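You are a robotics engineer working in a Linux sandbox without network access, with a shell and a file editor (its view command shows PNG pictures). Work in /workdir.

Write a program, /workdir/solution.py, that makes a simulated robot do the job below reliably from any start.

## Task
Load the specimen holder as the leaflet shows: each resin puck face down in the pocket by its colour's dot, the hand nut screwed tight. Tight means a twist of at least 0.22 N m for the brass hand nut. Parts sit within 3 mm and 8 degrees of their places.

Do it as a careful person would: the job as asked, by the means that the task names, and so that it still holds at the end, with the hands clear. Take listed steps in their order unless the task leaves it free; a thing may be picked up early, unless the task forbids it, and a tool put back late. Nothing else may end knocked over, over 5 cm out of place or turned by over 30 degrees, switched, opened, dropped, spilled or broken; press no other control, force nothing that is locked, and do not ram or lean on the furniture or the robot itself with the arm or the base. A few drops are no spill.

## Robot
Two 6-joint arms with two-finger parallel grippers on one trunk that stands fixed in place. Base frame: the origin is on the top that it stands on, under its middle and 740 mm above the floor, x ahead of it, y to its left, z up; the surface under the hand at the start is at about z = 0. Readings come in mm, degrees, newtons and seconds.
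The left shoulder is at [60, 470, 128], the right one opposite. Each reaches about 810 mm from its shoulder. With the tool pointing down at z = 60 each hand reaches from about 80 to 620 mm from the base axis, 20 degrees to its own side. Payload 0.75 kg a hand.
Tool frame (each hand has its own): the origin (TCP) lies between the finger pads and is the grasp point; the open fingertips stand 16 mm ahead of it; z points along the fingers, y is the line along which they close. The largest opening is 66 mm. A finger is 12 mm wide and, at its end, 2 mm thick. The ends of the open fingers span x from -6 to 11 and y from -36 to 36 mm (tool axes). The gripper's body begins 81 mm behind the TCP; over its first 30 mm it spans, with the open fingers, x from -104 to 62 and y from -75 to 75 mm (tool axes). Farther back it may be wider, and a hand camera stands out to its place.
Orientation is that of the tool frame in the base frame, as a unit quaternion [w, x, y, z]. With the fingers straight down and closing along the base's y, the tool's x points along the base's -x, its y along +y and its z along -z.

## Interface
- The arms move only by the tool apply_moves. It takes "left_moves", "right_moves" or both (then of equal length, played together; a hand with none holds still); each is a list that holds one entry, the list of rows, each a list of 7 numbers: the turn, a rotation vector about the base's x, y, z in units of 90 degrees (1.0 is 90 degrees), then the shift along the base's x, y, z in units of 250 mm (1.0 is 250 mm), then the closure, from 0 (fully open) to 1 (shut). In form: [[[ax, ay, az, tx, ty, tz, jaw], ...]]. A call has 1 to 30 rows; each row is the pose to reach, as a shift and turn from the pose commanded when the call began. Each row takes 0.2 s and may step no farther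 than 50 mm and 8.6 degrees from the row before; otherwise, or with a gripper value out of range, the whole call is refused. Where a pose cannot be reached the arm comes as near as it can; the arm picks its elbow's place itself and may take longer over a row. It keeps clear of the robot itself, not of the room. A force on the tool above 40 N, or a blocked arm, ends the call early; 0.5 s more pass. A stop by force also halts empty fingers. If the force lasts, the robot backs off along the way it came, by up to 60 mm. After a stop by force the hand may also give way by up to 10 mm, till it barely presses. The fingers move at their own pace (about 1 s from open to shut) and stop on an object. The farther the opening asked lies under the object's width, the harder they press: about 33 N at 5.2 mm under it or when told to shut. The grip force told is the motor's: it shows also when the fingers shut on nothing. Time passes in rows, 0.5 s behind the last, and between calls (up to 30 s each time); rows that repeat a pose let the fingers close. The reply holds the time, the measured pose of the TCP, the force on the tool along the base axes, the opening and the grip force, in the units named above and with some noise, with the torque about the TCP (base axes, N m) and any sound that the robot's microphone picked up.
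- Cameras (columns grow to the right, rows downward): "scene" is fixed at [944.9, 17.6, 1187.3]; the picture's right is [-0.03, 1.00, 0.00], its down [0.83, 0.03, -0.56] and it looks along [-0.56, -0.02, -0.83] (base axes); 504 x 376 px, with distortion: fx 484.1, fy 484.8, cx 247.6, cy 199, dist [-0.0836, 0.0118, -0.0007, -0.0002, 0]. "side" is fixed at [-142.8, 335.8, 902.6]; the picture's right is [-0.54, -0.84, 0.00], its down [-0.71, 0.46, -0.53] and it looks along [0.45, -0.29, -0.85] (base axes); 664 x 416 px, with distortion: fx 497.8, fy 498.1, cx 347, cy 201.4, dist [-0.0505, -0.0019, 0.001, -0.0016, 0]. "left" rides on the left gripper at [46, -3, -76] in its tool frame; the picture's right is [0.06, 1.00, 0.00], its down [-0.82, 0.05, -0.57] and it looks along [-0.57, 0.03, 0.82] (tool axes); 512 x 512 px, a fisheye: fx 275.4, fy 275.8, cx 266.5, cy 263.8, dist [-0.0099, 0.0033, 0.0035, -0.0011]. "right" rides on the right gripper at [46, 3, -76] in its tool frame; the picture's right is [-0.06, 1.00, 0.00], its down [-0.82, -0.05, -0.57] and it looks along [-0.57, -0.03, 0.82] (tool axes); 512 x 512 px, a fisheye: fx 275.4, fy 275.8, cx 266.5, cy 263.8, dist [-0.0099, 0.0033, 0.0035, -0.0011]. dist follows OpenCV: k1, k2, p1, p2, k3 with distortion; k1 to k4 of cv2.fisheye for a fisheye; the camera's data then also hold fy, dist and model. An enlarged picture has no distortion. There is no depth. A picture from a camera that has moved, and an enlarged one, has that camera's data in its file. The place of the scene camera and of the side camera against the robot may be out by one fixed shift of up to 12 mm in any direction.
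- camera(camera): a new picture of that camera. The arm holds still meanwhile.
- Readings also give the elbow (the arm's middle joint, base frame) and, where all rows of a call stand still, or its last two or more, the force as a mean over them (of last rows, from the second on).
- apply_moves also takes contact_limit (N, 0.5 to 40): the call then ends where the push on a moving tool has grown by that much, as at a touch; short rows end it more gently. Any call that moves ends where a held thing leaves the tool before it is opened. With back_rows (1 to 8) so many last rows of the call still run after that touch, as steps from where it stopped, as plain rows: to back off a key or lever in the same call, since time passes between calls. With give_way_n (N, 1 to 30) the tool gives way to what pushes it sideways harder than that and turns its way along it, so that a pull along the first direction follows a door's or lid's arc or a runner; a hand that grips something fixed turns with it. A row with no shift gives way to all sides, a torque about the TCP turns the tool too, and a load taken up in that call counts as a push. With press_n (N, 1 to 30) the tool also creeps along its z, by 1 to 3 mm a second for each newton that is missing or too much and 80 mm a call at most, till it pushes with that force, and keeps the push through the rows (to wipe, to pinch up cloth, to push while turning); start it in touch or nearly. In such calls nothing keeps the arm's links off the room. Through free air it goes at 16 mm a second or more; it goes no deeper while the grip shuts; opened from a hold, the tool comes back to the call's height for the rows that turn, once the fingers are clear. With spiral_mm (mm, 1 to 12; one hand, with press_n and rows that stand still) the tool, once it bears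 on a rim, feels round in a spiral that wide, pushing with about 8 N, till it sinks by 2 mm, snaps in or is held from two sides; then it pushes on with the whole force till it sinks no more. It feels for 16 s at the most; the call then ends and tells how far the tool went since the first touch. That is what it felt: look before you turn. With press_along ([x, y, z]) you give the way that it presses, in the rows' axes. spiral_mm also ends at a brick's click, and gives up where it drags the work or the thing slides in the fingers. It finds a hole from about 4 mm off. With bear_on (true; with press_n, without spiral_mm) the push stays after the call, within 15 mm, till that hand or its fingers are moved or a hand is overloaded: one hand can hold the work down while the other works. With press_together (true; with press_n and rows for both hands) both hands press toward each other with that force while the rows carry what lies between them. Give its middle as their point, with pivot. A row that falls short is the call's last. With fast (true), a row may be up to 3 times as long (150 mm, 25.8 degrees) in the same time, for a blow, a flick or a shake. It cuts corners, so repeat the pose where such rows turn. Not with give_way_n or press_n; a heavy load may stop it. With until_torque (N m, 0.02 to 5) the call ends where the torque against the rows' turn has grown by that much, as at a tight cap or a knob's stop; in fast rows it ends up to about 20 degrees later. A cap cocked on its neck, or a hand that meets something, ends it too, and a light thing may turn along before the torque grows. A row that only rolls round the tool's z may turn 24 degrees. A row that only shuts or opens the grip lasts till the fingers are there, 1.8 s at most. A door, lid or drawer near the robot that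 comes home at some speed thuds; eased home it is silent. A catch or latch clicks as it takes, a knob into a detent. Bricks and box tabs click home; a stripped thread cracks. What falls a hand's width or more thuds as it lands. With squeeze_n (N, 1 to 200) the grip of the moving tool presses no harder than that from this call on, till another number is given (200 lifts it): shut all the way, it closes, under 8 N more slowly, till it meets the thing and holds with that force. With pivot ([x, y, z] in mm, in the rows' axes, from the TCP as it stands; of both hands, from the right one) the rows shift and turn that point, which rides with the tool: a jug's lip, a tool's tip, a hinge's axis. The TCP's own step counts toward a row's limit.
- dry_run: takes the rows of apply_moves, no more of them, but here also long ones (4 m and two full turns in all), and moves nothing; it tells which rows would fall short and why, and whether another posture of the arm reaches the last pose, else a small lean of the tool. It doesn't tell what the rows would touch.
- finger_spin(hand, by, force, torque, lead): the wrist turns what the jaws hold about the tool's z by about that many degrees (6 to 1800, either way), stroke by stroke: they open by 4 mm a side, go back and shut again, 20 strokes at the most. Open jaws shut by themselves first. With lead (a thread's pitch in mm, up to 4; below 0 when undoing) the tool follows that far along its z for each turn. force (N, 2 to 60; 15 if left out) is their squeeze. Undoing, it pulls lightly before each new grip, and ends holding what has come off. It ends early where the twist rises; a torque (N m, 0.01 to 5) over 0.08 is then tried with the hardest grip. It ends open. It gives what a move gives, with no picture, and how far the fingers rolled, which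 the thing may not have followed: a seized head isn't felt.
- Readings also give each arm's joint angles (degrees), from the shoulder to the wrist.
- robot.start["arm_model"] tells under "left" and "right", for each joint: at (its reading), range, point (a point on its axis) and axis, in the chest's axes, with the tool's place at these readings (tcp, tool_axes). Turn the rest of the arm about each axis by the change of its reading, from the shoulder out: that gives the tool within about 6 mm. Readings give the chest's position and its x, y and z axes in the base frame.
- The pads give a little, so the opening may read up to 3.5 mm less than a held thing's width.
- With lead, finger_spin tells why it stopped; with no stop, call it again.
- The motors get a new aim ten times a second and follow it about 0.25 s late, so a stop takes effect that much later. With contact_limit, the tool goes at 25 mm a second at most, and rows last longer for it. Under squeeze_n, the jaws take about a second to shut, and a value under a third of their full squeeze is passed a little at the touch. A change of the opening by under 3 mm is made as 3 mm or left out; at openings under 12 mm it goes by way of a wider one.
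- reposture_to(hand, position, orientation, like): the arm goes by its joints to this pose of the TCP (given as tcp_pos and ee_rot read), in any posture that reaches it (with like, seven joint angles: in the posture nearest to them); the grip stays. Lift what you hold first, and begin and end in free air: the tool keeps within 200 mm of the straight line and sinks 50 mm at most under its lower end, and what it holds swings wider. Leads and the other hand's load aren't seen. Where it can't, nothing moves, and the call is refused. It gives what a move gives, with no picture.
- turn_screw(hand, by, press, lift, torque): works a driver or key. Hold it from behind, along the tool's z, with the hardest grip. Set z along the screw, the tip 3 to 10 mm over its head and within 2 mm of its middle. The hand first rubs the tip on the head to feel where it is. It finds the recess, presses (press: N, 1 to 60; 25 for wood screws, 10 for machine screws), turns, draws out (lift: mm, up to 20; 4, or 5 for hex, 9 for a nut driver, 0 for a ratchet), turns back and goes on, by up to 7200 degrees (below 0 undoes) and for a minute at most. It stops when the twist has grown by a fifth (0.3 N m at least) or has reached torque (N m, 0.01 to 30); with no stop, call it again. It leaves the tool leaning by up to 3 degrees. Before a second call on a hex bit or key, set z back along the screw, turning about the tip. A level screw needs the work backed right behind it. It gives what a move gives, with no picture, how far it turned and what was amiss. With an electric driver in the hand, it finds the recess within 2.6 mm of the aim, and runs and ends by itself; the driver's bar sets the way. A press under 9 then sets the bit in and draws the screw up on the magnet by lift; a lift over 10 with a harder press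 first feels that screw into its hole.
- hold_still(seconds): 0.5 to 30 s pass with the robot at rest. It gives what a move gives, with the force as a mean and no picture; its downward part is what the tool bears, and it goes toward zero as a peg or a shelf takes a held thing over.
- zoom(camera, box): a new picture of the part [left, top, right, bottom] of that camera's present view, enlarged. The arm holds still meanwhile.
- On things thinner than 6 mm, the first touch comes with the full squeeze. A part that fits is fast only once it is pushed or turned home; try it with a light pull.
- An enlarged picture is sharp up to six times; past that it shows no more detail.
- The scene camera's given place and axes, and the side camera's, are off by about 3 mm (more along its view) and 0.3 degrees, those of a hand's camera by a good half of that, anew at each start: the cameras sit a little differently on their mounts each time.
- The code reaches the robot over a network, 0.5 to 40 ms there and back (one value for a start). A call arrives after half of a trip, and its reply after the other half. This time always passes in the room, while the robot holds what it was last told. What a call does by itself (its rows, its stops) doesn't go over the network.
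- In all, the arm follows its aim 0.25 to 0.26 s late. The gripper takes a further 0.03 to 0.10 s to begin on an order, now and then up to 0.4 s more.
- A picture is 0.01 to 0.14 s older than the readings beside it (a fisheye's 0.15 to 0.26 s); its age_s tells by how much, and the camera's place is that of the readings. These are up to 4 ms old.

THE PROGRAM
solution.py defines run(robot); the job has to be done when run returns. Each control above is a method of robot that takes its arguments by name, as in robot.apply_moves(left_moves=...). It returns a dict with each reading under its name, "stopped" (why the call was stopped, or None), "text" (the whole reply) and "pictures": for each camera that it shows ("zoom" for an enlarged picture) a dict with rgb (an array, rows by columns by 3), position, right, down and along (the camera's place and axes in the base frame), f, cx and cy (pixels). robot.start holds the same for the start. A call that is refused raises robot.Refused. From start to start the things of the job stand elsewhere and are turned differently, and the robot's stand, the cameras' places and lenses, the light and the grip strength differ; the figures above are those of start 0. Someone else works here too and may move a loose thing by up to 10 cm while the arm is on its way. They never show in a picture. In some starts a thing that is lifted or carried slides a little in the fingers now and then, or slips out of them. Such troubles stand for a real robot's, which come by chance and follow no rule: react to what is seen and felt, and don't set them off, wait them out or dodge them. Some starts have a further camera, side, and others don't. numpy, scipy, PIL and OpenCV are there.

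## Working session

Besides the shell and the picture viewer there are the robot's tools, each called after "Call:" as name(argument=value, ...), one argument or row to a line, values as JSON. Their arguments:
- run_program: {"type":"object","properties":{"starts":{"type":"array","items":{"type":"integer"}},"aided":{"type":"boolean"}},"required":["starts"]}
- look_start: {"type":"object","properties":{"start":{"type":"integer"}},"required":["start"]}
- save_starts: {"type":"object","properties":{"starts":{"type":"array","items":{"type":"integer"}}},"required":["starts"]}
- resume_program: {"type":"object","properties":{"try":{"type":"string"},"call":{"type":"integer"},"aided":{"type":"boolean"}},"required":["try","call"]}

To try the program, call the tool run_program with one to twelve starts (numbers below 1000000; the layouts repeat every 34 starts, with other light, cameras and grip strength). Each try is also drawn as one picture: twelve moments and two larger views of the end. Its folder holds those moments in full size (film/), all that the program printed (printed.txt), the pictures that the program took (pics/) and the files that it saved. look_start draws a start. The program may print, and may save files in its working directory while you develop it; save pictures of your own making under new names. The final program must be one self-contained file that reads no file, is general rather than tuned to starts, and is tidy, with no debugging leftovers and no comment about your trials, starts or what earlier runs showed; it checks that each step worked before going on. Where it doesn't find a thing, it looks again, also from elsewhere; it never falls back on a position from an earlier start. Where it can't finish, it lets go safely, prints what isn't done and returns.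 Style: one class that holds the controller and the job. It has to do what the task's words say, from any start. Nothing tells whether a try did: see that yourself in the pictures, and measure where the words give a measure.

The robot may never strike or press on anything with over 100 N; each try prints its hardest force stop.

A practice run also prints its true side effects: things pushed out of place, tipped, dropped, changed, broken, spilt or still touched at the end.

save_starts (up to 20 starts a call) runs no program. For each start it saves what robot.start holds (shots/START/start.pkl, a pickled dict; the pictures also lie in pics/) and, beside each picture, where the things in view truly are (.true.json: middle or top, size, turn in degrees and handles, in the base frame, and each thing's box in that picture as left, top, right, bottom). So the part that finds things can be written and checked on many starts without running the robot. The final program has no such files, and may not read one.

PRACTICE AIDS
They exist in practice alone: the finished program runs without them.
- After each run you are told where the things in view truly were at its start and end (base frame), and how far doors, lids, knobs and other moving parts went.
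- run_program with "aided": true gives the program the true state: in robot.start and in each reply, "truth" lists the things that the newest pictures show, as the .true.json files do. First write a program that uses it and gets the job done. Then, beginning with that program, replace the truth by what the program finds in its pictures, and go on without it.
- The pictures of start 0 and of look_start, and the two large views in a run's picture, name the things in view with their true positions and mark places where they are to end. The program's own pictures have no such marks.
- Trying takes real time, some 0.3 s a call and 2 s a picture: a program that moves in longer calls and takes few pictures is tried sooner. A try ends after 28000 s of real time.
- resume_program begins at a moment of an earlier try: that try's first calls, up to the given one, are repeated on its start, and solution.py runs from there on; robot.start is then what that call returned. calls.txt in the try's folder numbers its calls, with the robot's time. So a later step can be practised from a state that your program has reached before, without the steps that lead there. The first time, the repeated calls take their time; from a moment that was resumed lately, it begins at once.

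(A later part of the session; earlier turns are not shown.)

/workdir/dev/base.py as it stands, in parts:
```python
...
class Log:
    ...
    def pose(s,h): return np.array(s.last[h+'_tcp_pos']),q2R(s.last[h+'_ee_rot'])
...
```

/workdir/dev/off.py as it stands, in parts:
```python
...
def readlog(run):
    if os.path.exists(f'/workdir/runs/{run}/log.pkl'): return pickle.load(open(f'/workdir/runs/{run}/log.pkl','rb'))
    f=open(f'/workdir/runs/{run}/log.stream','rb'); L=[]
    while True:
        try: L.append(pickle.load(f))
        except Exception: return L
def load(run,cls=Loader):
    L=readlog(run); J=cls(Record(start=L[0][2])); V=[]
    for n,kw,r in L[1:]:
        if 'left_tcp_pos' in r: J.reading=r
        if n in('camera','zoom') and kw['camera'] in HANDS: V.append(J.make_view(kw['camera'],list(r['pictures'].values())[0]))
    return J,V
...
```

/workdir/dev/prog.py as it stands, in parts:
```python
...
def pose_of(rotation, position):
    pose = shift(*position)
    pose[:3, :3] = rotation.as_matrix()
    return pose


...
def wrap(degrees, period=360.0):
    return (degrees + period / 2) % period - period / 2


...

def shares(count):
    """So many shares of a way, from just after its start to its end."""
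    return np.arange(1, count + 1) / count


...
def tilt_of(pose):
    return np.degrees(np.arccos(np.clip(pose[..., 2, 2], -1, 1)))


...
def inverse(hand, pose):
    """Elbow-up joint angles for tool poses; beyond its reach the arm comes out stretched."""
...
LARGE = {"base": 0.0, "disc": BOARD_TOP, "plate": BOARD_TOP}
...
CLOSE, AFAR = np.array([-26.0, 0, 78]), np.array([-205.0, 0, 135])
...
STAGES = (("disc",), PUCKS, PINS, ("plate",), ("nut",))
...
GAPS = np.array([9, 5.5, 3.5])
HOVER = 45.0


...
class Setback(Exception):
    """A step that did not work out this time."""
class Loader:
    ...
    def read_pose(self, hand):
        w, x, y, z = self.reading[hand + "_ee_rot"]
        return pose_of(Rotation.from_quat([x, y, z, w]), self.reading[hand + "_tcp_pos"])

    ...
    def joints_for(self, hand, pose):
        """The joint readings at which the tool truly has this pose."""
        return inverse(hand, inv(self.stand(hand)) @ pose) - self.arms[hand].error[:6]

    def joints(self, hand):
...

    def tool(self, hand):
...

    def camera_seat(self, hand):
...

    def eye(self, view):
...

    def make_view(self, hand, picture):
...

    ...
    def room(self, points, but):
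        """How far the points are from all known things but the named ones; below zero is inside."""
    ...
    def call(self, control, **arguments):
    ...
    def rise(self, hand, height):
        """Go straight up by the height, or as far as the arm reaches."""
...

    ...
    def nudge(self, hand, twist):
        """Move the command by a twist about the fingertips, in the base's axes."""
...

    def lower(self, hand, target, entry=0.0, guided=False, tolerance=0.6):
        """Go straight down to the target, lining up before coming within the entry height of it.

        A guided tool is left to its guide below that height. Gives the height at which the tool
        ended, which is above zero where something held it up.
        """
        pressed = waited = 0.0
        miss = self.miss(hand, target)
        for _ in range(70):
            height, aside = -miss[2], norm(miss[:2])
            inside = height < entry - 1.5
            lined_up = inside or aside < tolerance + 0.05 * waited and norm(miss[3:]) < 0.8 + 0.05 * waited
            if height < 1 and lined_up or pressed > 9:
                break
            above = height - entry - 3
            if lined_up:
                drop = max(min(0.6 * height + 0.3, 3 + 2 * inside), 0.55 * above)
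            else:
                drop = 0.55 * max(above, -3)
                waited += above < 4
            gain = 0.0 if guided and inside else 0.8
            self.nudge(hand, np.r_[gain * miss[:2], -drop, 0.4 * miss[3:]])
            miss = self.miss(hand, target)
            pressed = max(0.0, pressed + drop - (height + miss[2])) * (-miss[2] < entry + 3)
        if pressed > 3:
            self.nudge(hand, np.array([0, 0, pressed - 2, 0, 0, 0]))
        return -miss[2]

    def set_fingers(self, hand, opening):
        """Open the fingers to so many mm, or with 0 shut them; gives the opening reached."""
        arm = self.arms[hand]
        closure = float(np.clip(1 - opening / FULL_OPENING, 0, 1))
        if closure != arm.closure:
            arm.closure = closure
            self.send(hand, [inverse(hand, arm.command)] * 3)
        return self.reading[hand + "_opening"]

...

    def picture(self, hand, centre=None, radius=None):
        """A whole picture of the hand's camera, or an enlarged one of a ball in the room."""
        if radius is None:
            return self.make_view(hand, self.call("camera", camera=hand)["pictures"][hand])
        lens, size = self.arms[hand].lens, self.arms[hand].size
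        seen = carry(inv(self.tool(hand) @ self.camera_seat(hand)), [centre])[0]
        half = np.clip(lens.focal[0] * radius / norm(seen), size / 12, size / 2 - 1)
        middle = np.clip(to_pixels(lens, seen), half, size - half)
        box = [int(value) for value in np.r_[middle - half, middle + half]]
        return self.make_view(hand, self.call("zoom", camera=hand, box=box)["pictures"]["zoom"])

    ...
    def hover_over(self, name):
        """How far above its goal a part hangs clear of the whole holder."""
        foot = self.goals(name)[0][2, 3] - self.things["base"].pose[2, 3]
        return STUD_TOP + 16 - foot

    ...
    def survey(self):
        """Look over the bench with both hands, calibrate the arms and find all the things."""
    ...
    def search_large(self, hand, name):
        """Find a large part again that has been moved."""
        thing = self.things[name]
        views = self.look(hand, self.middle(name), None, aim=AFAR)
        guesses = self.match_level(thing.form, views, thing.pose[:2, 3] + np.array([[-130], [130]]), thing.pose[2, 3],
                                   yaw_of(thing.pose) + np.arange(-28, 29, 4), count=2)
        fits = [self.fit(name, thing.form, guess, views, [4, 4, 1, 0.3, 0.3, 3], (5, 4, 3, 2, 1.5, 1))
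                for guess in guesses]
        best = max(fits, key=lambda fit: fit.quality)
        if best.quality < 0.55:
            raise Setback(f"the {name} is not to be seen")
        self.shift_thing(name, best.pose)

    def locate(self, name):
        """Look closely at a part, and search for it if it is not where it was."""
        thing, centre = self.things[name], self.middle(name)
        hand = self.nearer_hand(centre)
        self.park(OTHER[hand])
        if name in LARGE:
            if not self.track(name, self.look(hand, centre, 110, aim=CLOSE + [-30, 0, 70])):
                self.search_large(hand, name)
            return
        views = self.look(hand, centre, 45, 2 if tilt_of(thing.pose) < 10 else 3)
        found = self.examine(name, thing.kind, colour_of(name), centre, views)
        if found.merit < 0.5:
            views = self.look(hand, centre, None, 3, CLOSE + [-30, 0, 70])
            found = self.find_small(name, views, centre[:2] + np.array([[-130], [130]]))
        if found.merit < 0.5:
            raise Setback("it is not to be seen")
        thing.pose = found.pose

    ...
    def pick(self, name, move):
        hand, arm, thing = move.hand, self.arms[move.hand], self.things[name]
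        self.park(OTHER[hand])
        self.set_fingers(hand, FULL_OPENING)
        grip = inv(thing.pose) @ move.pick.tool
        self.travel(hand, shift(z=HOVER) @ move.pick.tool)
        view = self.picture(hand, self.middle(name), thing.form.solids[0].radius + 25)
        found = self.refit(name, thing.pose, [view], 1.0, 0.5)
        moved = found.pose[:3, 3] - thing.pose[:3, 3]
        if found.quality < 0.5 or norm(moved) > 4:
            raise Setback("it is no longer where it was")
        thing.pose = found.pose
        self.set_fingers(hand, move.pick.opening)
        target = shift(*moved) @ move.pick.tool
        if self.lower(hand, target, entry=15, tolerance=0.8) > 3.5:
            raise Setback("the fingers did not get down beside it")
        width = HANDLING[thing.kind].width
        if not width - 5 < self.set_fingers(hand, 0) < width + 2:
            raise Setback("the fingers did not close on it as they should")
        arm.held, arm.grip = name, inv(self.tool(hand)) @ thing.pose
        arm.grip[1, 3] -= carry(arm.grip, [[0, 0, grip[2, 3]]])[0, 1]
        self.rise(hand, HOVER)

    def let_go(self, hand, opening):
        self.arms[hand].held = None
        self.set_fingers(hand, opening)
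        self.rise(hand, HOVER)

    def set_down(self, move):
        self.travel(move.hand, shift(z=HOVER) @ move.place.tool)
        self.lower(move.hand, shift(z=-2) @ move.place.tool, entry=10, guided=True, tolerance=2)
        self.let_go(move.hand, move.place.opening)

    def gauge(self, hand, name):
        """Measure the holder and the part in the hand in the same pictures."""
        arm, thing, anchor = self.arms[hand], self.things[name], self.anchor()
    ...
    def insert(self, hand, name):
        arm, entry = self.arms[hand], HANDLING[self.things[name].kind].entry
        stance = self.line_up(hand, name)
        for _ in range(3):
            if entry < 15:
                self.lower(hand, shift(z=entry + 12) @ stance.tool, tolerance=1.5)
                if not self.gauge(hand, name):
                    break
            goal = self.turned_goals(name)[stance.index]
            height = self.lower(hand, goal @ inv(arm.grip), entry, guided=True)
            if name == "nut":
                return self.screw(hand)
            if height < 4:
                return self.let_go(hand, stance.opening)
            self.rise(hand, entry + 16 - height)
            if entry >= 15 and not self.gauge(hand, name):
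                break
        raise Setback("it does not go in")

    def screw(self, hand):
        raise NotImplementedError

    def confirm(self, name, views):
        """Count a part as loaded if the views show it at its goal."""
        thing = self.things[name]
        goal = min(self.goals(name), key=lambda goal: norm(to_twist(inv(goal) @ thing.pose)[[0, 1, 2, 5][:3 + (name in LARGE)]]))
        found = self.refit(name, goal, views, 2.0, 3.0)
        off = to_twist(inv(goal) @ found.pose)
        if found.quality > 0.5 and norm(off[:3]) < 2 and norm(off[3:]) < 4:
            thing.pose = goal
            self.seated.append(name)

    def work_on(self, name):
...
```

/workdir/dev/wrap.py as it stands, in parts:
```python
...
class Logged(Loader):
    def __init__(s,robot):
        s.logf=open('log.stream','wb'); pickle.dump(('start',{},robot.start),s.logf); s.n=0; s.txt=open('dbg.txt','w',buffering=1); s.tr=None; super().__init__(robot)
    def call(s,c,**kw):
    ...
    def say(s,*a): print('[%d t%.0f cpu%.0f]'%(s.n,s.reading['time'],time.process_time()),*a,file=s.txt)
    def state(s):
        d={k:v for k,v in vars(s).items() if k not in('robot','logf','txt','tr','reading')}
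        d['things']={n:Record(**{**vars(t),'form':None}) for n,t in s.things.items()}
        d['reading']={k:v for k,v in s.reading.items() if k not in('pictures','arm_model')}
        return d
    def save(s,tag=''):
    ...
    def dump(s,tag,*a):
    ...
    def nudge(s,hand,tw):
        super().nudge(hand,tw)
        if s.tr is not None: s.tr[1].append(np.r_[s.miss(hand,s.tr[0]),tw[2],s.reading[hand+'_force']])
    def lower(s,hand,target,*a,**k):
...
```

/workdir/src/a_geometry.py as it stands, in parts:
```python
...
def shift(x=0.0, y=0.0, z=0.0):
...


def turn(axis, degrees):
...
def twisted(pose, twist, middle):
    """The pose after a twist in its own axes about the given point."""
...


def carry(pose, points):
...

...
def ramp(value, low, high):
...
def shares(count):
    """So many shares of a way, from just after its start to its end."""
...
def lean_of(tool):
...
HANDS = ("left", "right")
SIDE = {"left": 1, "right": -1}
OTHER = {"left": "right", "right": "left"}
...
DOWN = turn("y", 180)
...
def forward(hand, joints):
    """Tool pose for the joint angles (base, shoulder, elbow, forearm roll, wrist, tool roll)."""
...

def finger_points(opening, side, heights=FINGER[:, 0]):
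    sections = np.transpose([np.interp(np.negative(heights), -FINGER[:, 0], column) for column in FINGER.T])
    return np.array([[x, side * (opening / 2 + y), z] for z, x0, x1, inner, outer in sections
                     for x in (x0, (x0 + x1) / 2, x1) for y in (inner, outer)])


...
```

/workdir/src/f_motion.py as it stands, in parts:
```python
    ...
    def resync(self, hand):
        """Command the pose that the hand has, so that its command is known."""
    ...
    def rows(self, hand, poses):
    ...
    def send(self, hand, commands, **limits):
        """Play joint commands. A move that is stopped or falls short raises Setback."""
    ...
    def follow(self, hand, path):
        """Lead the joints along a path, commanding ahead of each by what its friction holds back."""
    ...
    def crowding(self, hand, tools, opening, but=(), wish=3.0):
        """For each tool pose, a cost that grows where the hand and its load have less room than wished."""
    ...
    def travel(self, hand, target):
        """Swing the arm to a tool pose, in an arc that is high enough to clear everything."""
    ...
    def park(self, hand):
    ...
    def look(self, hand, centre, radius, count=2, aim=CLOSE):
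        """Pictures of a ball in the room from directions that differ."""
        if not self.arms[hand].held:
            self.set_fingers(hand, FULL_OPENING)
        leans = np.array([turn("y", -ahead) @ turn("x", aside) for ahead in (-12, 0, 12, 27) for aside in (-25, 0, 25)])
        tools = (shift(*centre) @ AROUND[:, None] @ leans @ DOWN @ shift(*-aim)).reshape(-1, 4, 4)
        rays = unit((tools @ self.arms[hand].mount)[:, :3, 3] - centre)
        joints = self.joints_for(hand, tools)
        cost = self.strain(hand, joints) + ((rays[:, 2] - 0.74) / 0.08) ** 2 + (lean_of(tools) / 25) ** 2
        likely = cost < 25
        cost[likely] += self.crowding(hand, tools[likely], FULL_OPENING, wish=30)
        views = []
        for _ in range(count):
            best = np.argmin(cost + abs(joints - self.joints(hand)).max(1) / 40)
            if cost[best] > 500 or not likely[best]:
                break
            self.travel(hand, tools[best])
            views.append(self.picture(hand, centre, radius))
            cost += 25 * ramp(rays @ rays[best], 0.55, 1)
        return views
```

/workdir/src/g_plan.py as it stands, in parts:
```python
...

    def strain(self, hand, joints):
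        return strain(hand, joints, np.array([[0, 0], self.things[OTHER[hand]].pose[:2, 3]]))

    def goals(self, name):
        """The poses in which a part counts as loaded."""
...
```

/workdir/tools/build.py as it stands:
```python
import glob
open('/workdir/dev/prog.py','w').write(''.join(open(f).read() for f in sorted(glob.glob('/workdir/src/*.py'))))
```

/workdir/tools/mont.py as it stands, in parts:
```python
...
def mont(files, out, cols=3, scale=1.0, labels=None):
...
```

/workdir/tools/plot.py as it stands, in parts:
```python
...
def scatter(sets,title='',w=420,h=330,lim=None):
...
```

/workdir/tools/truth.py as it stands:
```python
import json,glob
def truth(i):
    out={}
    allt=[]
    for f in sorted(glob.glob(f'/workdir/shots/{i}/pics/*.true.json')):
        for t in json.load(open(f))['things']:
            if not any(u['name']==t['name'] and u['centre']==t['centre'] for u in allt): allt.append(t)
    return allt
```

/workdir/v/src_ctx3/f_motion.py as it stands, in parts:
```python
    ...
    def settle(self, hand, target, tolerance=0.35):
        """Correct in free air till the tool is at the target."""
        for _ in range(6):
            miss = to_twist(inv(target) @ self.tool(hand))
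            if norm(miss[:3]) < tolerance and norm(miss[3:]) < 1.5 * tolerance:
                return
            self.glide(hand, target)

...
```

```bash
cd /workdir; ls runs/013_start3/ov | head -40; cd runs/013_start3/ov; python3 /workdir/tools/mont.py /workdir/v/m.png 3 1 $(ls | grep -E "disc_refit" | head -3) $(ls | grep -E "redpuck_refit" | head -3)
```

```text
0040_disc_track.jpg
0042_disc_track.jpg
0044_disc_refit.jpg
0062_base_track.jpg
0062_disc_refit.jpg
0065_base_track.jpg
0065_disc_refit.jpg
0081_base_track.jpg
0081_disc_refit.jpg
0083_base_track.jpg
0083_disc_refit.jpg
0097_base_track.jpg
0097_disc_refit.jpg
0099_base_track.jpg
0099_disc_refit.jpg
0126_base_track.jpg
0126_disc_refit.jpg
0128_base_track.jpg
0128_disc_refit.jpg
0131_base_track.jpg
0131_disc_refit.jpg
0133_base_track.jpg
0133_disc_refit.jpg
0148_base_track.jpg
0148_disc_refit.jpg
0150_base_track.jpg
0150_disc_refit.jpg
0190_disc_refit.jpg
0193_redpuck_exam.jpg
0195_redpuck_exam.jpg
0197_redpuck_refit.jpg
0213_disc_track.jpg
0213_redpuck_refit.jpg
0219_disc_track.jpg
0219_redpuck_refit.jpg
0227_disc_track.jpg
0227_redpuck_refit.jpg
0229_redpuck_exam.jpg
0231_redpuck_exam.jpg
0233_redpuck_refit.jpg
```

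View /workdir/v/m.png

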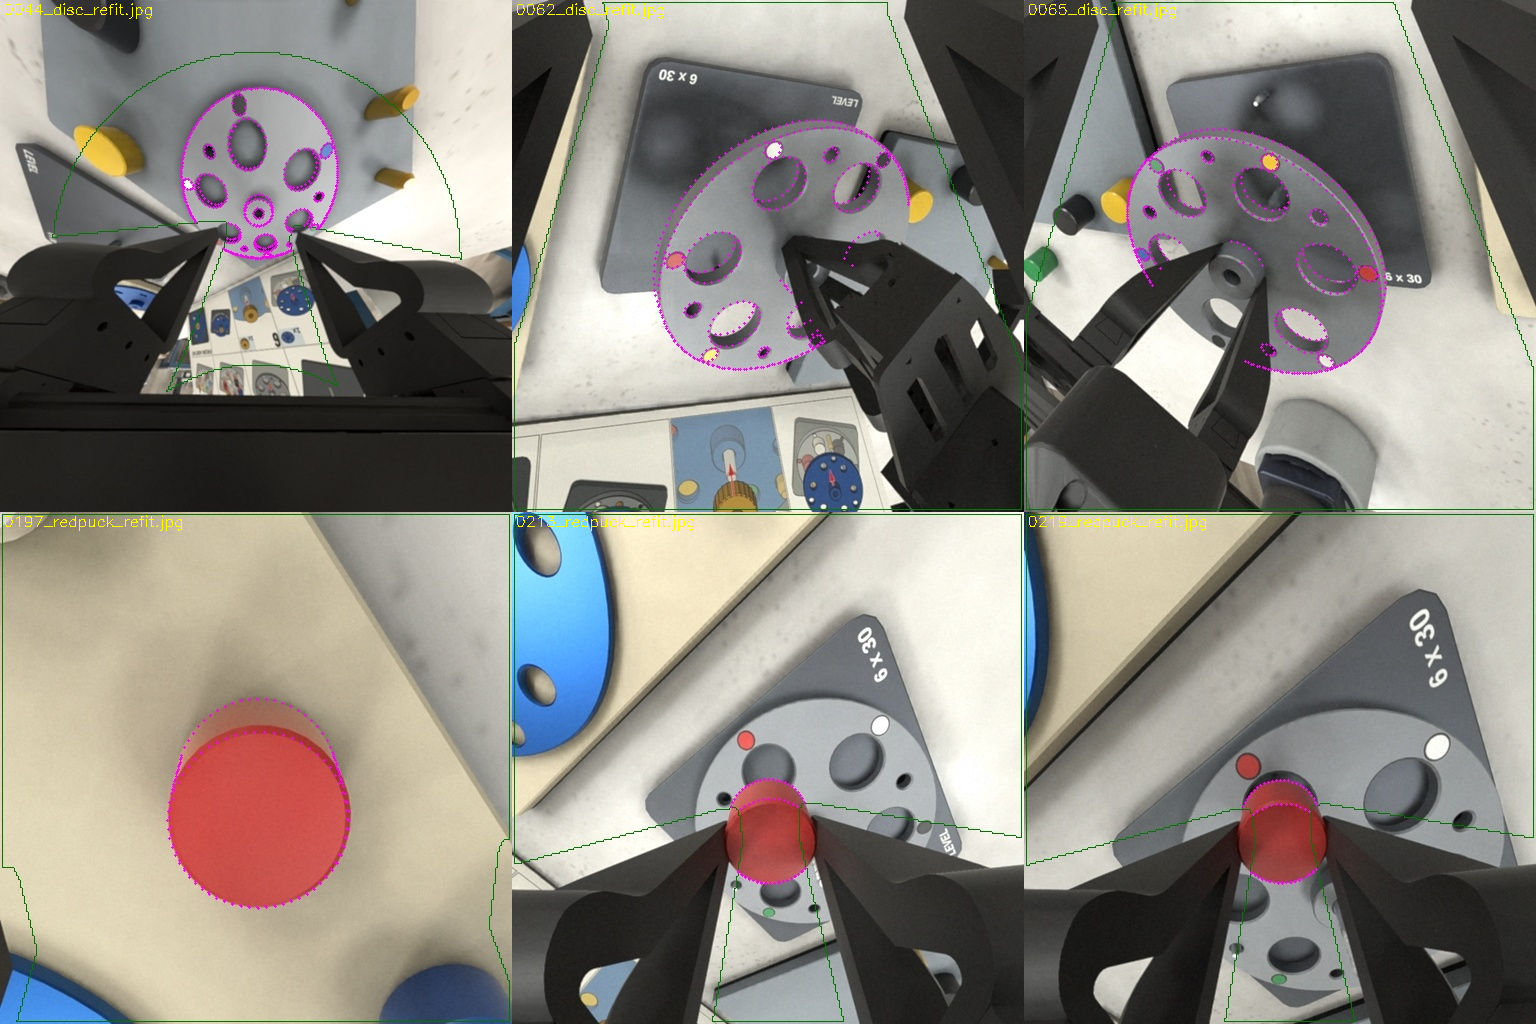

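```bash
cd /workdir; cat > v/x.py <<'E'
import sys; sys.path[:0]=['/workdir/dev']
from off import *
for run in ('013_start3','013_start8','013_start12'):
    L=readlog(run); J=Loader(Record(start=L[0][2])); cmd={}
    for i,(c,kw,r) in enumerate(L):
        if c=='reposture_to':
            w,x,y,z=kw['orientation']; cmd[kw['hand']]=pose_of(Rotation.from_quat([x,y,z,w]),kw['position'])
        if c=='apply_moves':
            h='left' if 'left_moves' in kw else 'right'; rows=np.array(kw[h+'_moves'][0])
            P=np.array([pose_of(Rotation.from_rotvec(w[:3]*90,degrees=True)*Rotation.from_matrix(cmd[h][:3,:3]),cmd[h][:3,3]+250*w[3:6]) for w in rows]); cmd[h]=P[-1]
            k=[k for k in r if 'out of reach' in k]
            if k:
                t0=J.reading['time']; J.reading=r
                print(run,i,r[k[0]],'rows',len(P),'dt',r['time']-t0,'now',J.joints(h),J.read_pose(h)[:3,3]); Q=inverse(h,P); j=np.argmin(abs(Q-J.joints(h)).max(1)); print(j,Q[j],'end',Q[-1],P[-1][:3,3])
        if 'left_tcp_pos' in r: J.reading=r
E
python3 v/x.py
```

```text
013_start3 350 row 10 (row 10: the arm would meet the robot's body; short by 39.0 mm and 5.0 degrees) rows 19 dt 2.900000000000034 now [-76.65  12.45  94.96   8.34  72.08 -50.27] [182.   75.6 120.2]
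8 [-77.19  10.66  95.78   8.92  71.9  -51.23] end [-91.68  -7.84 133.78  16.6   76.11 -89.83] [109.85 277.38  78.49]
013_start3 352 row 1 (row 1: the arm would meet the robot's body; short by 6.0 mm and 1.0 degrees) rows 12 dt 0.7999999999999545 now [-76.74  12.36  95.45   8.47  71.91 -50.56] [181.3  77.3 118.4]
0 [-77.19  10.1   95.9    8.92  72.38 -51.6 ] end [-91.68  -7.84 133.78  16.6   76.11 -89.83] [109.85 277.38  78.49]
013_start8 285 row 8 (row 8: the arm would meet the robot's body; short by 2.0 mm and 6.0 degrees) rows 22 dt 2.2000000000000455 now [-76.57  -7.83 130.66  16.7   65.69 -50.06] [167.9 243.7  79.4]
6 [-76.93  -8.62 130.59  17.05  65.55 -50.92] end [ -79.94  -13.32  137.22   20.53   59.64 -107.79] [160.13 252.09  75.93]
013_start8 287 row 1 (row 1: the arm would meet the robot's body; short by 8.0 mm and 1.0 degrees) rows 6 dt 0.8000000000000114 now [-76.58  -7.86 130.69  16.65  65.6  -50.16] [167.7 243.5  79.3]
0 [-79.04  -9.57 131.33  17.83  66.24 -52.09] end [-98.82 -10.01 137.35  25.15  68.83 -67.48] [107.56 259.71  73.88]
013_start12 226 row 13 (row 13: the arm would meet the robot's body; short by 5.0 mm and 2.0 degrees) rows 17 dt 3.1999999999999886 now [-76.5  -24.01 130.96  24.08  60.44   8.63] [191.5 226.2 158.3]
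11 [-75.7  -23.89 129.99  23.45  60.76  11.25] end [-81.89 -28.35 136.31  29.37  57.08  -6.87] [177.37 230.14 155.3 ]
013_start12 236 row 10 (row 10: the arm would meet the robot's body; short by 9.0 mm and 8.0 degrees) rows 16 dt 2.6999999999999886 now [-76.69  15.65  78.67  23.28  94.07 103.14] [231.1  89.3 196.4]
8 [-76.87  13.44  79.18  23.67  93.62 101.67] end [-82.41  -3.02 100.84  27.23  81.75  45.86] [195.44 139.17 211.65]
```

```bash
cd /workdir; python3 - <<'E'
def sub(f,a,b,n=1):
    s=open(f).read(); assert a in s,(f,a); open(f,'w').write(s.replace(a,b,n))
f='src/a_geometry.py'
s=open(f).read(); a=s.index('def strain('); b=s.index('def finger_points(')
open(f,'w').write(s[:a]+'''def strain(hand, joints):
    """The cost of a posture: it grows toward the arm's limits and is infinite beyond them."""
    base, shoulder, elbow, forearm, wrist, roll = np.moveaxis(joints, -1, 0)
    nearness = np.stack([ramp(SIDE[hand] * base, -66, -75), ramp(shoulder, 55, 66), ramp(elbow, 62, 31),
                         ramp(elbow, 140, 160), ramp(abs(forearm), 70, 140), ramp(wrist, 35, 15),
                         ramp(wrist, 108, 122), ramp(abs(roll), 140, 168)])
    return np.where(nearness.max(0) < 1, 5 * (nearness ** 3).sum(0) + abs(roll) / 200, np.inf)


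'''+s[b:])
sub('src/g_plan.py','''    def strain(self, hand, joints):
        return strain(hand, joints, np.array([[0, 0], self.things[OTHER[hand]].pose[:2, 3]]))

''','')
sub('src/g_plan.py','self.strain(','strain(',9)
sub('src/f_motion.py','self.strain(','strain(',9)
E
cat > solution.py <<'E'
import sys; sys.path[:0]=['/workdir/dev']
from wrap import *
def dead(v,w): return v*ramp(norm(v),0.6*w,1.4*w)
def servo(J,h,T,var):
    entry=10; miss=J.miss(h,T); tr=[np.r_[miss,J.reading[h+'_force'][2]]]
    if var>=2:
        H=-miss[2]; path=J.joints_for(h,shift(z=H-(H-entry-18)*shares(4))@T); J.follow(h,path); miss=J.miss(h,T); tr.append(np.r_[miss,J.reading[h+'_force'][2]])
    for k in range(40):
        H=-miss[2]
        if H<1: break
        drop=max(min(0.6*H+0.4,3),0.55*(H-entry-14))
        if var==0: tw=np.r_[.8*miss[:2],-drop,.4*miss[3:]]
        elif var in(1,2): tw=np.r_[.5*dead(miss[:2],.35),-drop,.3*dead(miss[3:],.6)]
        else: tw=np.r_[0,0,-drop,.3*dead(miss[3:],1.2)]
        now=J.tool(h); tips=carry(now,[[0,0,16]])[0]; aim=twisted(np.eye(4),tw,tips)@now
        if var==3:
            wr=carry(now,[[0,0,-200]])[0]; lever=tips-wr; m=np.r_[.6*dead(miss[:2],.25),0]
            aim=twisted(np.eye(4),np.r_[0,0,0,np.degrees(np.cross(lever,m)/(lever@lever))],wr)@aim
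        step=J.joints_for(h,aim)-J.joints(h); c=int(drop/6)+1
        J.send(h,inverse(h,J.arms[h].command)+step*shares(c)[:,None])
        miss=J.miss(h,T); tr.append(np.r_[miss,J.reading[h+'_force'][2]])
    return np.array(tr)
def run(robot):
    J=Logged(robot); rng=np.random.default_rng(START); out=[]; dry=[]
    try:
        for h in HANDS: J.resync(h); J.park(h)
        h=HANDS[START%2]; m=SIDE[h]
        for k in range(150):
            q=rng.uniform([-75,-45,31,-140,15,-168],[30,66,160,140,122,168])*[m,1,1,1,1,1]; T=forward(h,q)
            if lean_of(T)>65 or not 10<T[2,3]<330 or T[0,3]<90 or J.crowding(h,T[None],66)[0]>999: continue
            q0=inverse(h,J.arms[h].command)
            r=robot.dry_run(**J.rows(h,forward(h,q0+(q-q0)*shares(8)[:,None]))); dry.append((q,T[:3,3],r['text']))
        for k in range(8):
            x,y,l=[(300,-20,10),(350,-60,25),(240,200,0),(400,300,0),(170,280,0),(320,30,0),(330,-40,35),(280,-50,0)][k]
            for var in range(4):
                while True:
                    T=shift(x+rng.normal()*5,m*y,90)@turn('z',rng.uniform(0,360))@turn('y',-l)@DOWN
                    if strain(h,J.joints_for(h,shift(z=50)@T))<4: break
                J.travel(h,shift(rng.normal()*25,m*(30+rng.normal()*25),80)@T@turn('z',0)); J.travel(h,shift(z=48)@T)
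                out.append((k,var,servo(J,h,T,var))); pickle.dump((out,dry),open('out.pkl','wb'))
    except Exception: J.say(traceback.format_exc())
E
sed -i 's/for k in range(150):/for k in range(3000):/; s/            q0=inverse/            if len(dry)>=120: break\n            q0=inverse/' solution.py
python3 tools/build.py
```

```text
(no output)
```

Call:
run_program(
  starts=[2,3,12,13],
)

```text
start 2: the program ran to its end; ended at 77 s after 189 calls; force stops 1, the hardest at 41 N; side effects: none; picture: runs/014_start2/film.png
truly, at the start (base frame, mm): levelling plate middle [291.0, -52.0, 38.0], turned -90.0 degrees; silver pocket disc middle [373.0, 151.0, 30.0], turned -90.0 degrees; brass drive pin middle [430.0, 262.0, 29.0], turned -90.0 degrees; brass drive pin middle [375.0, 262.0, 29.0], turned -90.0 degrees; brass drive pin middle [318.0, 294.0, 20.0], turned -143.0 degrees; red resin puck middle [232.0, -309.0, 30.0], turned 101.0 degrees; yellow resin puck middle [243.0, 107.0, 30.0], turned -90.0 degrees; green resin puck middle [182.0, 293.0, 12.0], turned -161.0 degrees; blue resin puck middle [248.0, -254.0, 30.0], turned -94.0 degrees; black resin puck middle [243.0, 175.0, 30.0], turned -90.0 degrees; white resin puck middle [248.0, -416.0, 30.0], turned 83.0 degrees; blue pressure plate middle [374.0, -303.0, 28.0], turned -94.0 degrees; brass hand nut middle [352.0, -423.0, 26.0], turned 130.0 degrees; grey specimen holder board middle [335.0, 175.0, 9.0], turned -90.0 degrees; specimen holder leaflet middle [583.0, -60.0, 133.0], turned -90.0 degrees; beige specimen holder board middle [334.0, -328.0, 9.0], turned -94.0 degrees
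truly, at the end (base frame, mm): levelling plate middle [291.0, -52.0, 38.0], turned -90.0 degrees; silver pocket disc middle [373.0, 151.0, 30.0], turned -90.0 degrees; brass drive pin middle [430.0, 262.0, 29.0], turned -90.0 degrees; brass drive pin middle [375.0, 262.0, 29.0], turned -90.0 degrees; brass drive pin middle [318.0, 294.0, 20.0], turned -143.0 degrees; red resin puck middle [232.0, -309.0, 30.0], turned 101.0 degrees; yellow resin puck middle [243.0, 107.0, 30.0], turned -90.0 degrees; green resin puck middle [182.0, 293.0, 12.0], turned -161.0 degrees; blue resin puck middle [248.0, -254.0, 30.0], turned -94.0 degrees; black resin puck middle [243.0, 175.0, 30.0], turned -90.0 degrees; white resin puck middle [248.0, -416.0, 30.0], turned 83.0 degrees; blue pressure plate middle [374.0, -303.0, 28.0], turned -94.0 degrees; brass hand nut middle [352.0, -423.0, 26.0], turned 130.0 degrees; grey specimen holder board middle [335.0, 175.0, 9.0], turned -90.0 degrees; beige specimen holder board middle [334.0, -328.0, 9.0], turned -94.0 degrees; specimen holder leaflet middle [583.0, -60.0, 133.0], turned -90.0 degrees

start 3: the simulator could not run this start; take another

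start 12: the simulator could not run this start; take another

start 13: the simulator could not run this start; take another
```

```bash
cd /workdir; ls runs/014*; cat runs/014_start2/dbg.txt | cut -c1-220; for s in 3 12 13; do tail -5 runs/014_start$s/dbg.txt runs/014_start$s/printed.txt; done 2>&1 | cut -c1-200; free -m
python3 - <<'E'
import pickle,numpy as np
np.set_printoptions(precision=0,suppress=True,linewidth=170)
out,dry=pickle.load(open('/workdir/runs/014_start2/out.pkl','rb'))
print(len(out),len(dry)); 
for q,p,t in dry:
    if 'short' in t: print(q,p,t[:200].replace('\n',' '))
print(dry[0][2])
E
```

```text
runs/014_start12:
dbg.txt
log.stream
out.pkl
pics
printed.txt
solution.py

runs/014_start13:
dbg.txt
log.stream
out.pkl
pics
printed.txt
solution.py

runs/014_start2:
calls.txt
dbg.txt
film
film.png
log.stream
out.pkl
pics
printed.txt
solution.py

runs/014_start3:
dbg.txt
log.stream
out.pkl
pics
printed.txt
solution.py
[68 t76 cpu1] STOPPED apply_moves stopped in row 1 (left hand): the force on the tool passed its limit at 41 N (the readings are from after the stop); the commanded pose is now the measured one
[69 t77 cpu1] Traceback (most recent call last):
  File "solution.py", line 41, in run
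    out.append((k,var,servo(J,h,T,var))); pickle.dump((out,dry),open('out.pkl','wb'))
                      ~~~~~^^^^^^^^^^^
  File "solution.py", line 20, in servo
    J.send(h,inverse(h,J.arms[h].command)+step*shares(c)[:,None])
    ~~~~~~^^^^^^^^^^^^^^^^^^^^^^^^^^^^^^^^^^^^^^^^^^^^^^^^^^^^^^^
  File "/workdir/dev/prog.py", line 961, in send
    raise Setback(f"the {hand} hand stopped: {trouble}")
prog.Setback: the left hand stopped: stopped in row 1 (left hand): the force on the tool passed its limit at 41 N (the readings are from after the stop); the commanded pose is now the measured one

tail: option used in invalid context -- 5
tail: option used in invalid context -- 5
tail: option used in invalid context -- 5
               total        used        free      shared  buff/cache   available
Mem:            3984         358        3540          13         311        3626
Swap:              0           0           0
2 120
[-65.   5.  94.  34.  69. 147.] [338. 127. 210.] left hand would fall short: row 7, 8 (row 7: joint 6 at its end (1 is at the shoulder); short by 8.0 mm and 49.0 degrees; another posture of the arm reaches the last pose)
[-64.   1. 107.  13.  72. 166.] [251. 174. 136.] left hand would fall short: row 7, 8 (row 7: joint 6 at its end (1 is at the shoulder); short by 6.0 mm and 39.0 degrees; another posture of the arm reaches the last pose)
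[-74.  38.  36.  31.  73. 140.] [ 324. -102.  264.] left hand would fall short: row 7 (row 7: the arm is stretched; short by 79.0 mm and 289.0 degrees; another posture of the arm reaches the last pose)
[-61.  11. 105.  39.  24. 140.] [358.  36. 146.] left hand would fall short: row 7, 8 (row 7: joint 6 at its end (1 is at the shoulder); short by 9.0 mm and 31.0 degrees; another posture of the arm reaches the last pose)
[-71. -19. 113.  62.  61. 146.] [319. 188. 319.] left hand would fall short: row 7, 8 (row 7: joint 6 at its end (1 is at the shoulder); short by 7.0 mm and 38.0 degrees; another posture of the arm reaches the last pose)
[-66.   1. 101.  13.  47. 161.] [277.  61. 199.] left hand would fall short: row 7, 8 (row 7: joint 6 at its end (1 is at the shoulder); short by 7.0 mm and 32.0 degrees; another posture of the arm reaches the last pose)
[-68. -25. 122. -29.  58. 145.] [103. 151. 229.] left hand would fall short: row 8 (row 8: the arm would meet the robot's body; short by 37.0 mm and 274.0 degrees; another posture of the arm reaches the last pose)
[  27.   -4.  138. -102.   39. -157.] [457. 535. 133.] left hand would fall short: row 6, 7, 8 (row 6: joint 6 at its end (1 is at the shoulder); short by 9.0 mm and 45.0 degrees; another posture of the arm reaches the last pose)
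[-43.  27.  88.  24. 109. 149.] [353. 301. 113.] left hand would fall short: row 8 (row 8: joint 6 at its end (1 is at the shoulder); short by 5.0 mm and 42.0 degrees; another posture of the arm reaches the last pose)
[-46.  32.  84.  53.  94. 136.] [462. 277. 118.] left hand would fall short: row 8 (row 8: joint 6 at its end (1 is at the shoulder); short by 9.0 mm and 58.0 degrees; another posture of the arm reaches the last pose)
every row is in reach
```

```bash
cd /workdir; ls -la --time-style=full-iso runs/014_start*/ | grep -v "^total\|^d"; for s in 3 12 13; do echo "--$s"; cat runs/014_start$s/dbg.txt | cut -c1-200; cat runs/014_start$s/printed.txt | tail -n 5| cut -c1-300; done; ps aux | head -20
cat > v/x.py <<'E'
import sys; sys.path[:0]=['/workdir/dev']
from off import *
for run in ('014_start2','014_start3','014_start12','014_start13'):
    L=readlog(run); out,dry=pickle.load(open(f'/workdir/runs/{run}/out.pkl','rb')); print(run,len(L),len(out),len(dry))
    for c,kw,r in L[-4:]:
        h='left' if 'left_moves' in kw or kw.get('hand')=='left' else 'right'
        print('  ',c,r['time'],r[h+'_tcp_pos'],r[h+'_force'],r['stopped'],len(kw.get(h+'_moves',[[]])[0]))
E
python3 v/x.py
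```

```text
runs/014_start12/:
-rw-r--r--  1 agent agent       0 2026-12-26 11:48:36.250702592 +0000 dbg.txt
-rw-r--r--  1 agent agent 3748611 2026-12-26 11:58:40.686574985 +0000 log.stream
-rw-r--r--  1 agent agent   39571 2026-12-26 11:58:40.698595584 +0000 out.pkl
-rw-r--r--  1 agent agent       0 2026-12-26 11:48:35.752981662 +0000 printed.txt
-rw-r--r--  1 agent agent    2497 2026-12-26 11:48:35.210754104 +0000 solution.py

runs/014_start13/:
-rw-r--r--  1 agent agent       0 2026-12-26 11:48:30.999256625 +0000 dbg.txt
-rw-r--r--  1 agent agent 3745568 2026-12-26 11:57:55.494254389 +0000 log.stream
-rw-r--r--  1 agent agent   41314 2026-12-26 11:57:55.498851539 +0000 out.pkl
-rw-r--r--  1 agent agent       0 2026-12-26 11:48:30.445734458 +0000 printed.txt
-rw-r--r--  1 agent agent    2497 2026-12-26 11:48:29.881061432 +0000 solution.py

runs/014_start2/:
-rw-r--r--  1 agent agent    3742 1970-01-01 00:00:00.000000000 +0000 calls.txt
-rw-r--r--  1 agent agent     882 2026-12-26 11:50:47.838238758 +0000 dbg.txt
-rw-r--r--  1 agent agent 1381805 1970-01-01 00:00:00.000000000 +0000 film.png
-rw-r--r--  1 agent agent 3115846 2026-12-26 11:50:47.834238758 +0000 log.stream
-rw-r--r--  1 agent agent   22430 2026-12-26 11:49:59.739091596 +0000 out.pkl
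-rw-r--r--  1 agent agent       0 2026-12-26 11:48:34.950233901 +0000 printed.txt
-rw-r--r--  1 agent agent    2497 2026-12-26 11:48:34.244995462 +0000 solution.py

runs/014_start3/:
-rw-r--r--  1 agent agent       0 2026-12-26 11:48:36.250702592 +0000 dbg.txt
-rw-r--r--  1 agent agent 3778277 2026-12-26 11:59:14.990257294 +0000 log.stream
-rw-r--r--  1 agent agent   41099 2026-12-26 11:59:14.997237580 +0000 out.pkl
-rw-r--r--  1 agent agent       0 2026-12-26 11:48:35.588497132 +0000 printed.txt
-rw-r--r--  1 agent agent    2497 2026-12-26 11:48:35.026303155 +0000 solution.py
--3
--12
--13
USER       PID %CPU %MEM    VSZ   RSS TTY      STAT START   TIME COMMAND
root         1  0.2  0.3  65492 13316 ?        S<Ll 09:23   1:31 /process_api --firecracker-init --addr 0.0.0.0:2024 --max-ws-buffer-size 32768 --block-local-connections --log-vsock-port 5002 --control-vsock-port 5001 --listen-vsock-port 2024 --tcp-readiness-only --auth-required
root         2  0.0  0.0      0     0 ?        S    09:23   0:00 [kthreadd]
root         3  0.0  0.0      0     0 ?        S    09:23   0:00 [pool_workqueue_release]
root         4  0.0  0.0      0     0 ?        I<   09:23   0:00 [kworker/R-rcu_gp]
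root         5  0.0  0.0      0     0 ?        I<   09:23   0:00 [kworker/R-sync_wq]
root         6  0.0  0.0      0     0 ?        I<   09:23   0:00 [kworker/R-kvfree_rcu_reclaim]
root         7  0.0  0.0      0     0 ?        I<   09:23   0:00 [kworker/R-slub_flushwq]
root         8  0.0  0.0      0     0 ?        I<   09:23   0:00 [kworker/R-netns]
root        10  0.0  0.0      0     0 ?        I<   09:23   0:00 [kworker/0:0H-kblockd]
root        13  0.0  0.0      0     0 ?        I<   09:23   0:00 [kworker/R-mm_percpu_wq]
root        14  0.0  0.0      0     0 ?        S    09:23   0:00 [ksoftirqd/0]
root        15  0.0  0.0      0     0 ?        I    09:23   0:02 [rcu_preempt]
root        16  0.0  0.0      0     0 ?        S    09:23   0:00 [rcu_exp_par_gp_kthread_worker/0]
root        17  0.0  0.0      0     0 ?        S    09:23   0:00 [rcu_exp_gp_kthread_worker]
root        18  0.0  0.0      0     0 ?        S    09:23   0:00 [migration/0]
root        19  0.0  0.0      0     0 ?        I<   09:23   0:00 [kworker/R-vmap_drain]
root        20  0.0  0.0      0     0 ?        I<   09:23   0:00 [kworker/R-vmap_drain_helpers]
root        21  0.0  0.0      0     0 ?        S    09:23   0:00 [cpuhp/0]
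root        22  0.0  0.0      0     0 ?        S    09:23   0:00 [cpuhp/1]
014_start2 70 2 120
   apply_moves 74.6 [300.7, -20.6, 92.3] [-9.2, 16.4, 31.0] None 1
   apply_moves 75.3 [300.7, -20.7, 92.3] [-9.2, 17.7, 33.4] None 1
   apply_moves 76.3 [301.1, -20.2, 92.6] [-0.5, 1.1, 0.4] stopped in row 1 (left hand): the force on the tool passed its limit at 41 N (the readings are from after the stop); the commanded pose is now the measured one 1
   reposture_to 77.0 [301.1, -20.2, 92.7] [-0.3, 0.8, 0.3] None 0
014_start3 388 28 120
   apply_moves 470.6 [329.3, 40.8, 96.9] [-0.5, -0.7, 1.9] None 1
   apply_moves 471.4 [329.0, 39.7, 93.0] [-0.5, 0.9, 1.9] None 1
   apply_moves 472.1 [329.0, 39.7, 91.8] [0.5, 0.8, 2.3] None 1
   apply_moves 472.9 [329.1, 39.2, 89.7] [-0.6, -0.7, 2.7] None 1
014_start12 372 28 120
   apply_moves 444.6 [334.8, -39.9, 97.2] [1.2, -1.4, 2.6] None 1
   apply_moves 445.3 [334.3, -39.3, 94.2] [-0.2, -0.6, 2.3] None 1
   apply_moves 446.0 [334.4, -39.9, 91.9] [0.7, 0.0, 2.6] None 1
   apply_moves 446.7 [334.4, -39.6, 90.8] [0.6, -0.7, 2.4] None 1
014_start13 378 28 120
   apply_moves 403.5 [326.4, 40.3, 99.1] [0.7, 1.2, 2.6] None 1
   apply_moves 404.4 [324.7, 40.5, 94.5] [-0.3, -1.2, 1.5] None 1
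   apply_moves 405.1 [325.5, 40.0, 91.7] [0.4, 1.0, 1.6] None 1
   apply_moves 405.8 [325.6, 40.0, 90.7] [-0.6, 1.3, 2.2] None 1
```

```bash
cd /workdir
python3 - <<'E'
def sub(f,a,b,n=1):
    s=open(f).read(); assert a in s,(f,a); open(f,'w').write(s.replace(a,b,n))
sub('dev/wrap.py',"    def __init__(s,robot):\n","    def __init__(s,robot,limit=2400):\n        import faulthandler; s.wd=open('watchdog.txt','w'); faulthandler.dump_traceback_later(limit,exit=True,file=s.wd)\n")
sub('dev/wrap.py',"'logf','txt'","'logf','wd','txt'")
sub('src/f_motion.py',"        while True:\n","        for _ in range(6):\n")
E
cat > v/x.py <<'E'
import sys; sys.path[:0]=['/workdir/dev']
from off import *
from plot import scatter
O=[]
for s in (3,12,13):
    out,dry=pickle.load(open(f'/workdir/runs/014_start{s}/out.pkl','rb')); O+=out
    print(s,[ (q.round(),p.round()) for q,p,t in dry if 'body' in t or 'other' in t.split('another')[0]])
ims=[]
for var in range(4):
    T=[t for k,v,t in O if v==var and t[:,6].max()<8]
    at=lambda H:np.array([norm(t[np.argmin(abs(-t[:,2]-H)),:2]) for t in T])
    print(var,len(T),'n %.1f'%np.mean([len(t) for t in T]),*['H%d: %.2f/%.2f'%(H,at(H).mean(),at(H).max()) for H in (45,28,20,15,10,5,0)],'ang %.2f'%np.mean([norm(t[-1,3:6]) for t in T]),'endz',np.array([t[-1,2] for t in T]).std().round(1),'Fz max %.1f'%max(t[:,6].max() for t in T))
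    ims.append(scatter([(-t[:,2],norm(t[:,:2],axis=1),1) for t in T[::2]],'var %d'%var,lim=(-4,50,0,4)))
mont(ims,'/workdir/v/m.png',2,1,['']*4)
E
python3 v/x.py
```

```text
3 []
12 []
13 []
0 21 n 12.7 H45: 1.31/2.33 H28: 1.02/2.95 H20: 0.66/1.54 H15: 0.67/1.21 H10: 0.60/1.36 H5: 0.71/1.37 H0: 0.77/1.94 ang 0.27 endz 0.5 Fz max 3.7
1 21 n 13.4 H45: 1.64/3.15 H28: 1.17/2.58 H20: 0.69/1.45 H15: 0.61/1.30 H10: 0.79/1.98 H5: 0.62/1.77 H0: 0.55/1.68 ang 0.33 endz 0.9 Fz max 4.1
2 21 n 11.2 H45: 1.32/2.88 H28: 0.91/1.75 H20: 0.65/1.46 H15: 0.57/1.77 H10: 0.48/1.19 H5: 0.53/1.13 H0: 0.39/0.83 ang 0.29 endz 0.6 Fz max 3.9
3 21 n 11.4 H45: 1.17/1.94 H28: 0.79/1.46 H20: 0.62/1.34 H15: 0.57/1.13 H10: 0.56/1.15 H5: 0.63/1.49 H0: 0.49/1.18 ang 0.34 endz 0.7 Fz max 4.0
```

```bash
cd /workdir; python3 - <<'E'
def sub(f,a,b,n=1):
    s=open(f).read(); assert a in s,(f,a); open(f,'w').write(s.replace(a,b,n))
def cut(f,a,b,new):
    s=open(f).read(); i=s.index(a); j=s.index(b,i); open(f,'w').write(s[:i]+new+s[j:])
f='src/f_motion.py'
cut(f,'    def lower(','    def set_fingers(','''    def lower(self, hand, target, entry=0.0, guided=False):
        """Go straight down to the target, lining up before coming within the entry height of it.

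        A guided tool is left to its guide below that height. The hand never backs up on the way,
        which keeps its joints on one side of their friction. Gives the height at which the tool
        ended, which is above zero where something held it up.
        """
        miss = self.miss(hand, target)
        if -miss[2] > entry + 24:
            heights = -miss[2] + (miss[2] + entry + 18) * shares(int(-miss[2] - entry) // 8 + 1)
            self.follow(hand, self.joints_for(hand, shift(z=heights) @ target))
            miss = self.miss(hand, target)
        for _ in range(70):
            height = -miss[2]
            if self.reading[hand + "_force"][2] > CONTACT and height < entry + 10:
                self.nudge(hand, np.array([0, 0, 6, 0, 0, 0]))
                break
            if height < 1:
                break
            inside = height < entry - 1.5
            drop = min(0.6 * height + 0.4, 5 if inside else 3 if norm(miss[:2]) < 0.9 or height > entry + 9 else 1)
            gain = 0.0 if guided and inside else 0.5
            self.nudge(hand, np.r_[gain * deadened(miss[:2], 0.35), -drop, 0.3 * deadened(miss[3:], 0.6)])
            miss = self.miss(hand, target)
        return -miss[2]

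''')
sub(f,'''        if radius is None:
            return self.make_view(hand, self.call("camera", camera=hand)["pictures"][hand])
        lens, size = self.arms[hand].lens, self.arms[hand].size
        seen = carry(inv(self.tool(hand) @ self.camera_seat(hand)), [centre])[0]
        half = np.clip(lens.focal[0] * radius / norm(seen), size / 12, size / 2 - 1)
''','''        lens, size = self.arms[hand].lens, self.arms[hand].size
        seen = carry(inv(self.tool(hand) @ self.camera_seat(hand)), [centre])[0]
        half = max(lens.focal[0] * np.arctan(radius / norm(seen)), size / 12)
        if half > 0.36 * size:
            return self.make_view(hand, self.call("camera", camera=hand)["pictures"][hand])
''')
sub(f,'''def picture(self, hand, centre=None, radius=None):
        """A whole picture of the hand's camera, or an enlarged one of a ball in the room."""''','''def picture(self, hand, centre=(0, 0, 0), radius=np.inf):
        """A picture of a ball in the room by the hand's camera, enlarged unless the ball is large."""''')
sub('src/a_geometry.py','def shares(','''def deadened(vector, width):
    """The vector, faded out where it is shorter than about the width."""
    return vector * ramp(norm(vector), 0.6 * width, 1.4 * width)


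def shares(''')
sub('src/d_class.py','HOVER = 45.0','HOVER = 45.0\nCONTACT = 6.5')
sub('src/g_plan.py','STUD_TOP + 16 - foot','STUD_TOP + (24 if name in LARGE else 18) - foot')
f='src/h_job.py'
sub(f,', None, aim=AFAR',', np.inf, aim=AFAR'); sub(f,'centre, None, 3','centre, np.inf, 3')
sub(f,'entry=15, tolerance=0.8','entry=15'); sub(f,', guided=True, tolerance=2',', guided=True'); sub(f,', tolerance=1.5)',')')
sub(f,'self.rise(hand, entry + 16 - height)','self.rise(hand, entry + 24 - height)')
sub(f,'norm(off[:3]) < 2 and norm(off[3:]) < 4','norm(off[:2]) < 2.2 and abs(off[2]) < 3.5 and norm(off[3:]) < 5')
sub(f,'        raise NotImplementedError\n','''        self.arms[hand].held = None
        for _ in range(5):
            reply = self.call("finger_spin", hand=hand, by=1440, force=20, torque=0.35, lead=1.5)
            self.say(reply["text"], self.tool(hand)[:3, 3])
            self.picture(hand)
            if "twist" in reply["text"] and _ > 1:
                break
        self.resync(hand)
        self.arms[hand].closure = 0.5
        self.let_go(hand, 66)
''')
sub('dev/wrap.py',"        if s.tr is not None:","        if s.tr is not None:")
E
cat > solution.py <<'E'
import sys; sys.path[:0]=['/workdir/dev']
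from wrap import *
def run(robot):
    J=Logged(robot)
    try:
        J.survey()
        for stage in STAGES:
            for name in sorted(stage,key=lambda n:-tilt_of(J.things[n].pose)):
                for k in range(4):
                    try: J.work_on(name)
                    except Setback as e:
                        J.say('SETBACK',e)
                        if k>1: raise
                    if name in J.seated or name=='nut': break
                else: raise Setback('gave up')
        J.save()
    except Exception: J.say(traceback.format_exc())
E
python3 tools/build.py; grep -n "while" dev/prog.py dev/wrap.py solution.py
```

```text
dev/prog.py:160:    """How far each joint stays from its command while its angle grows, and while it shrinks."""
```

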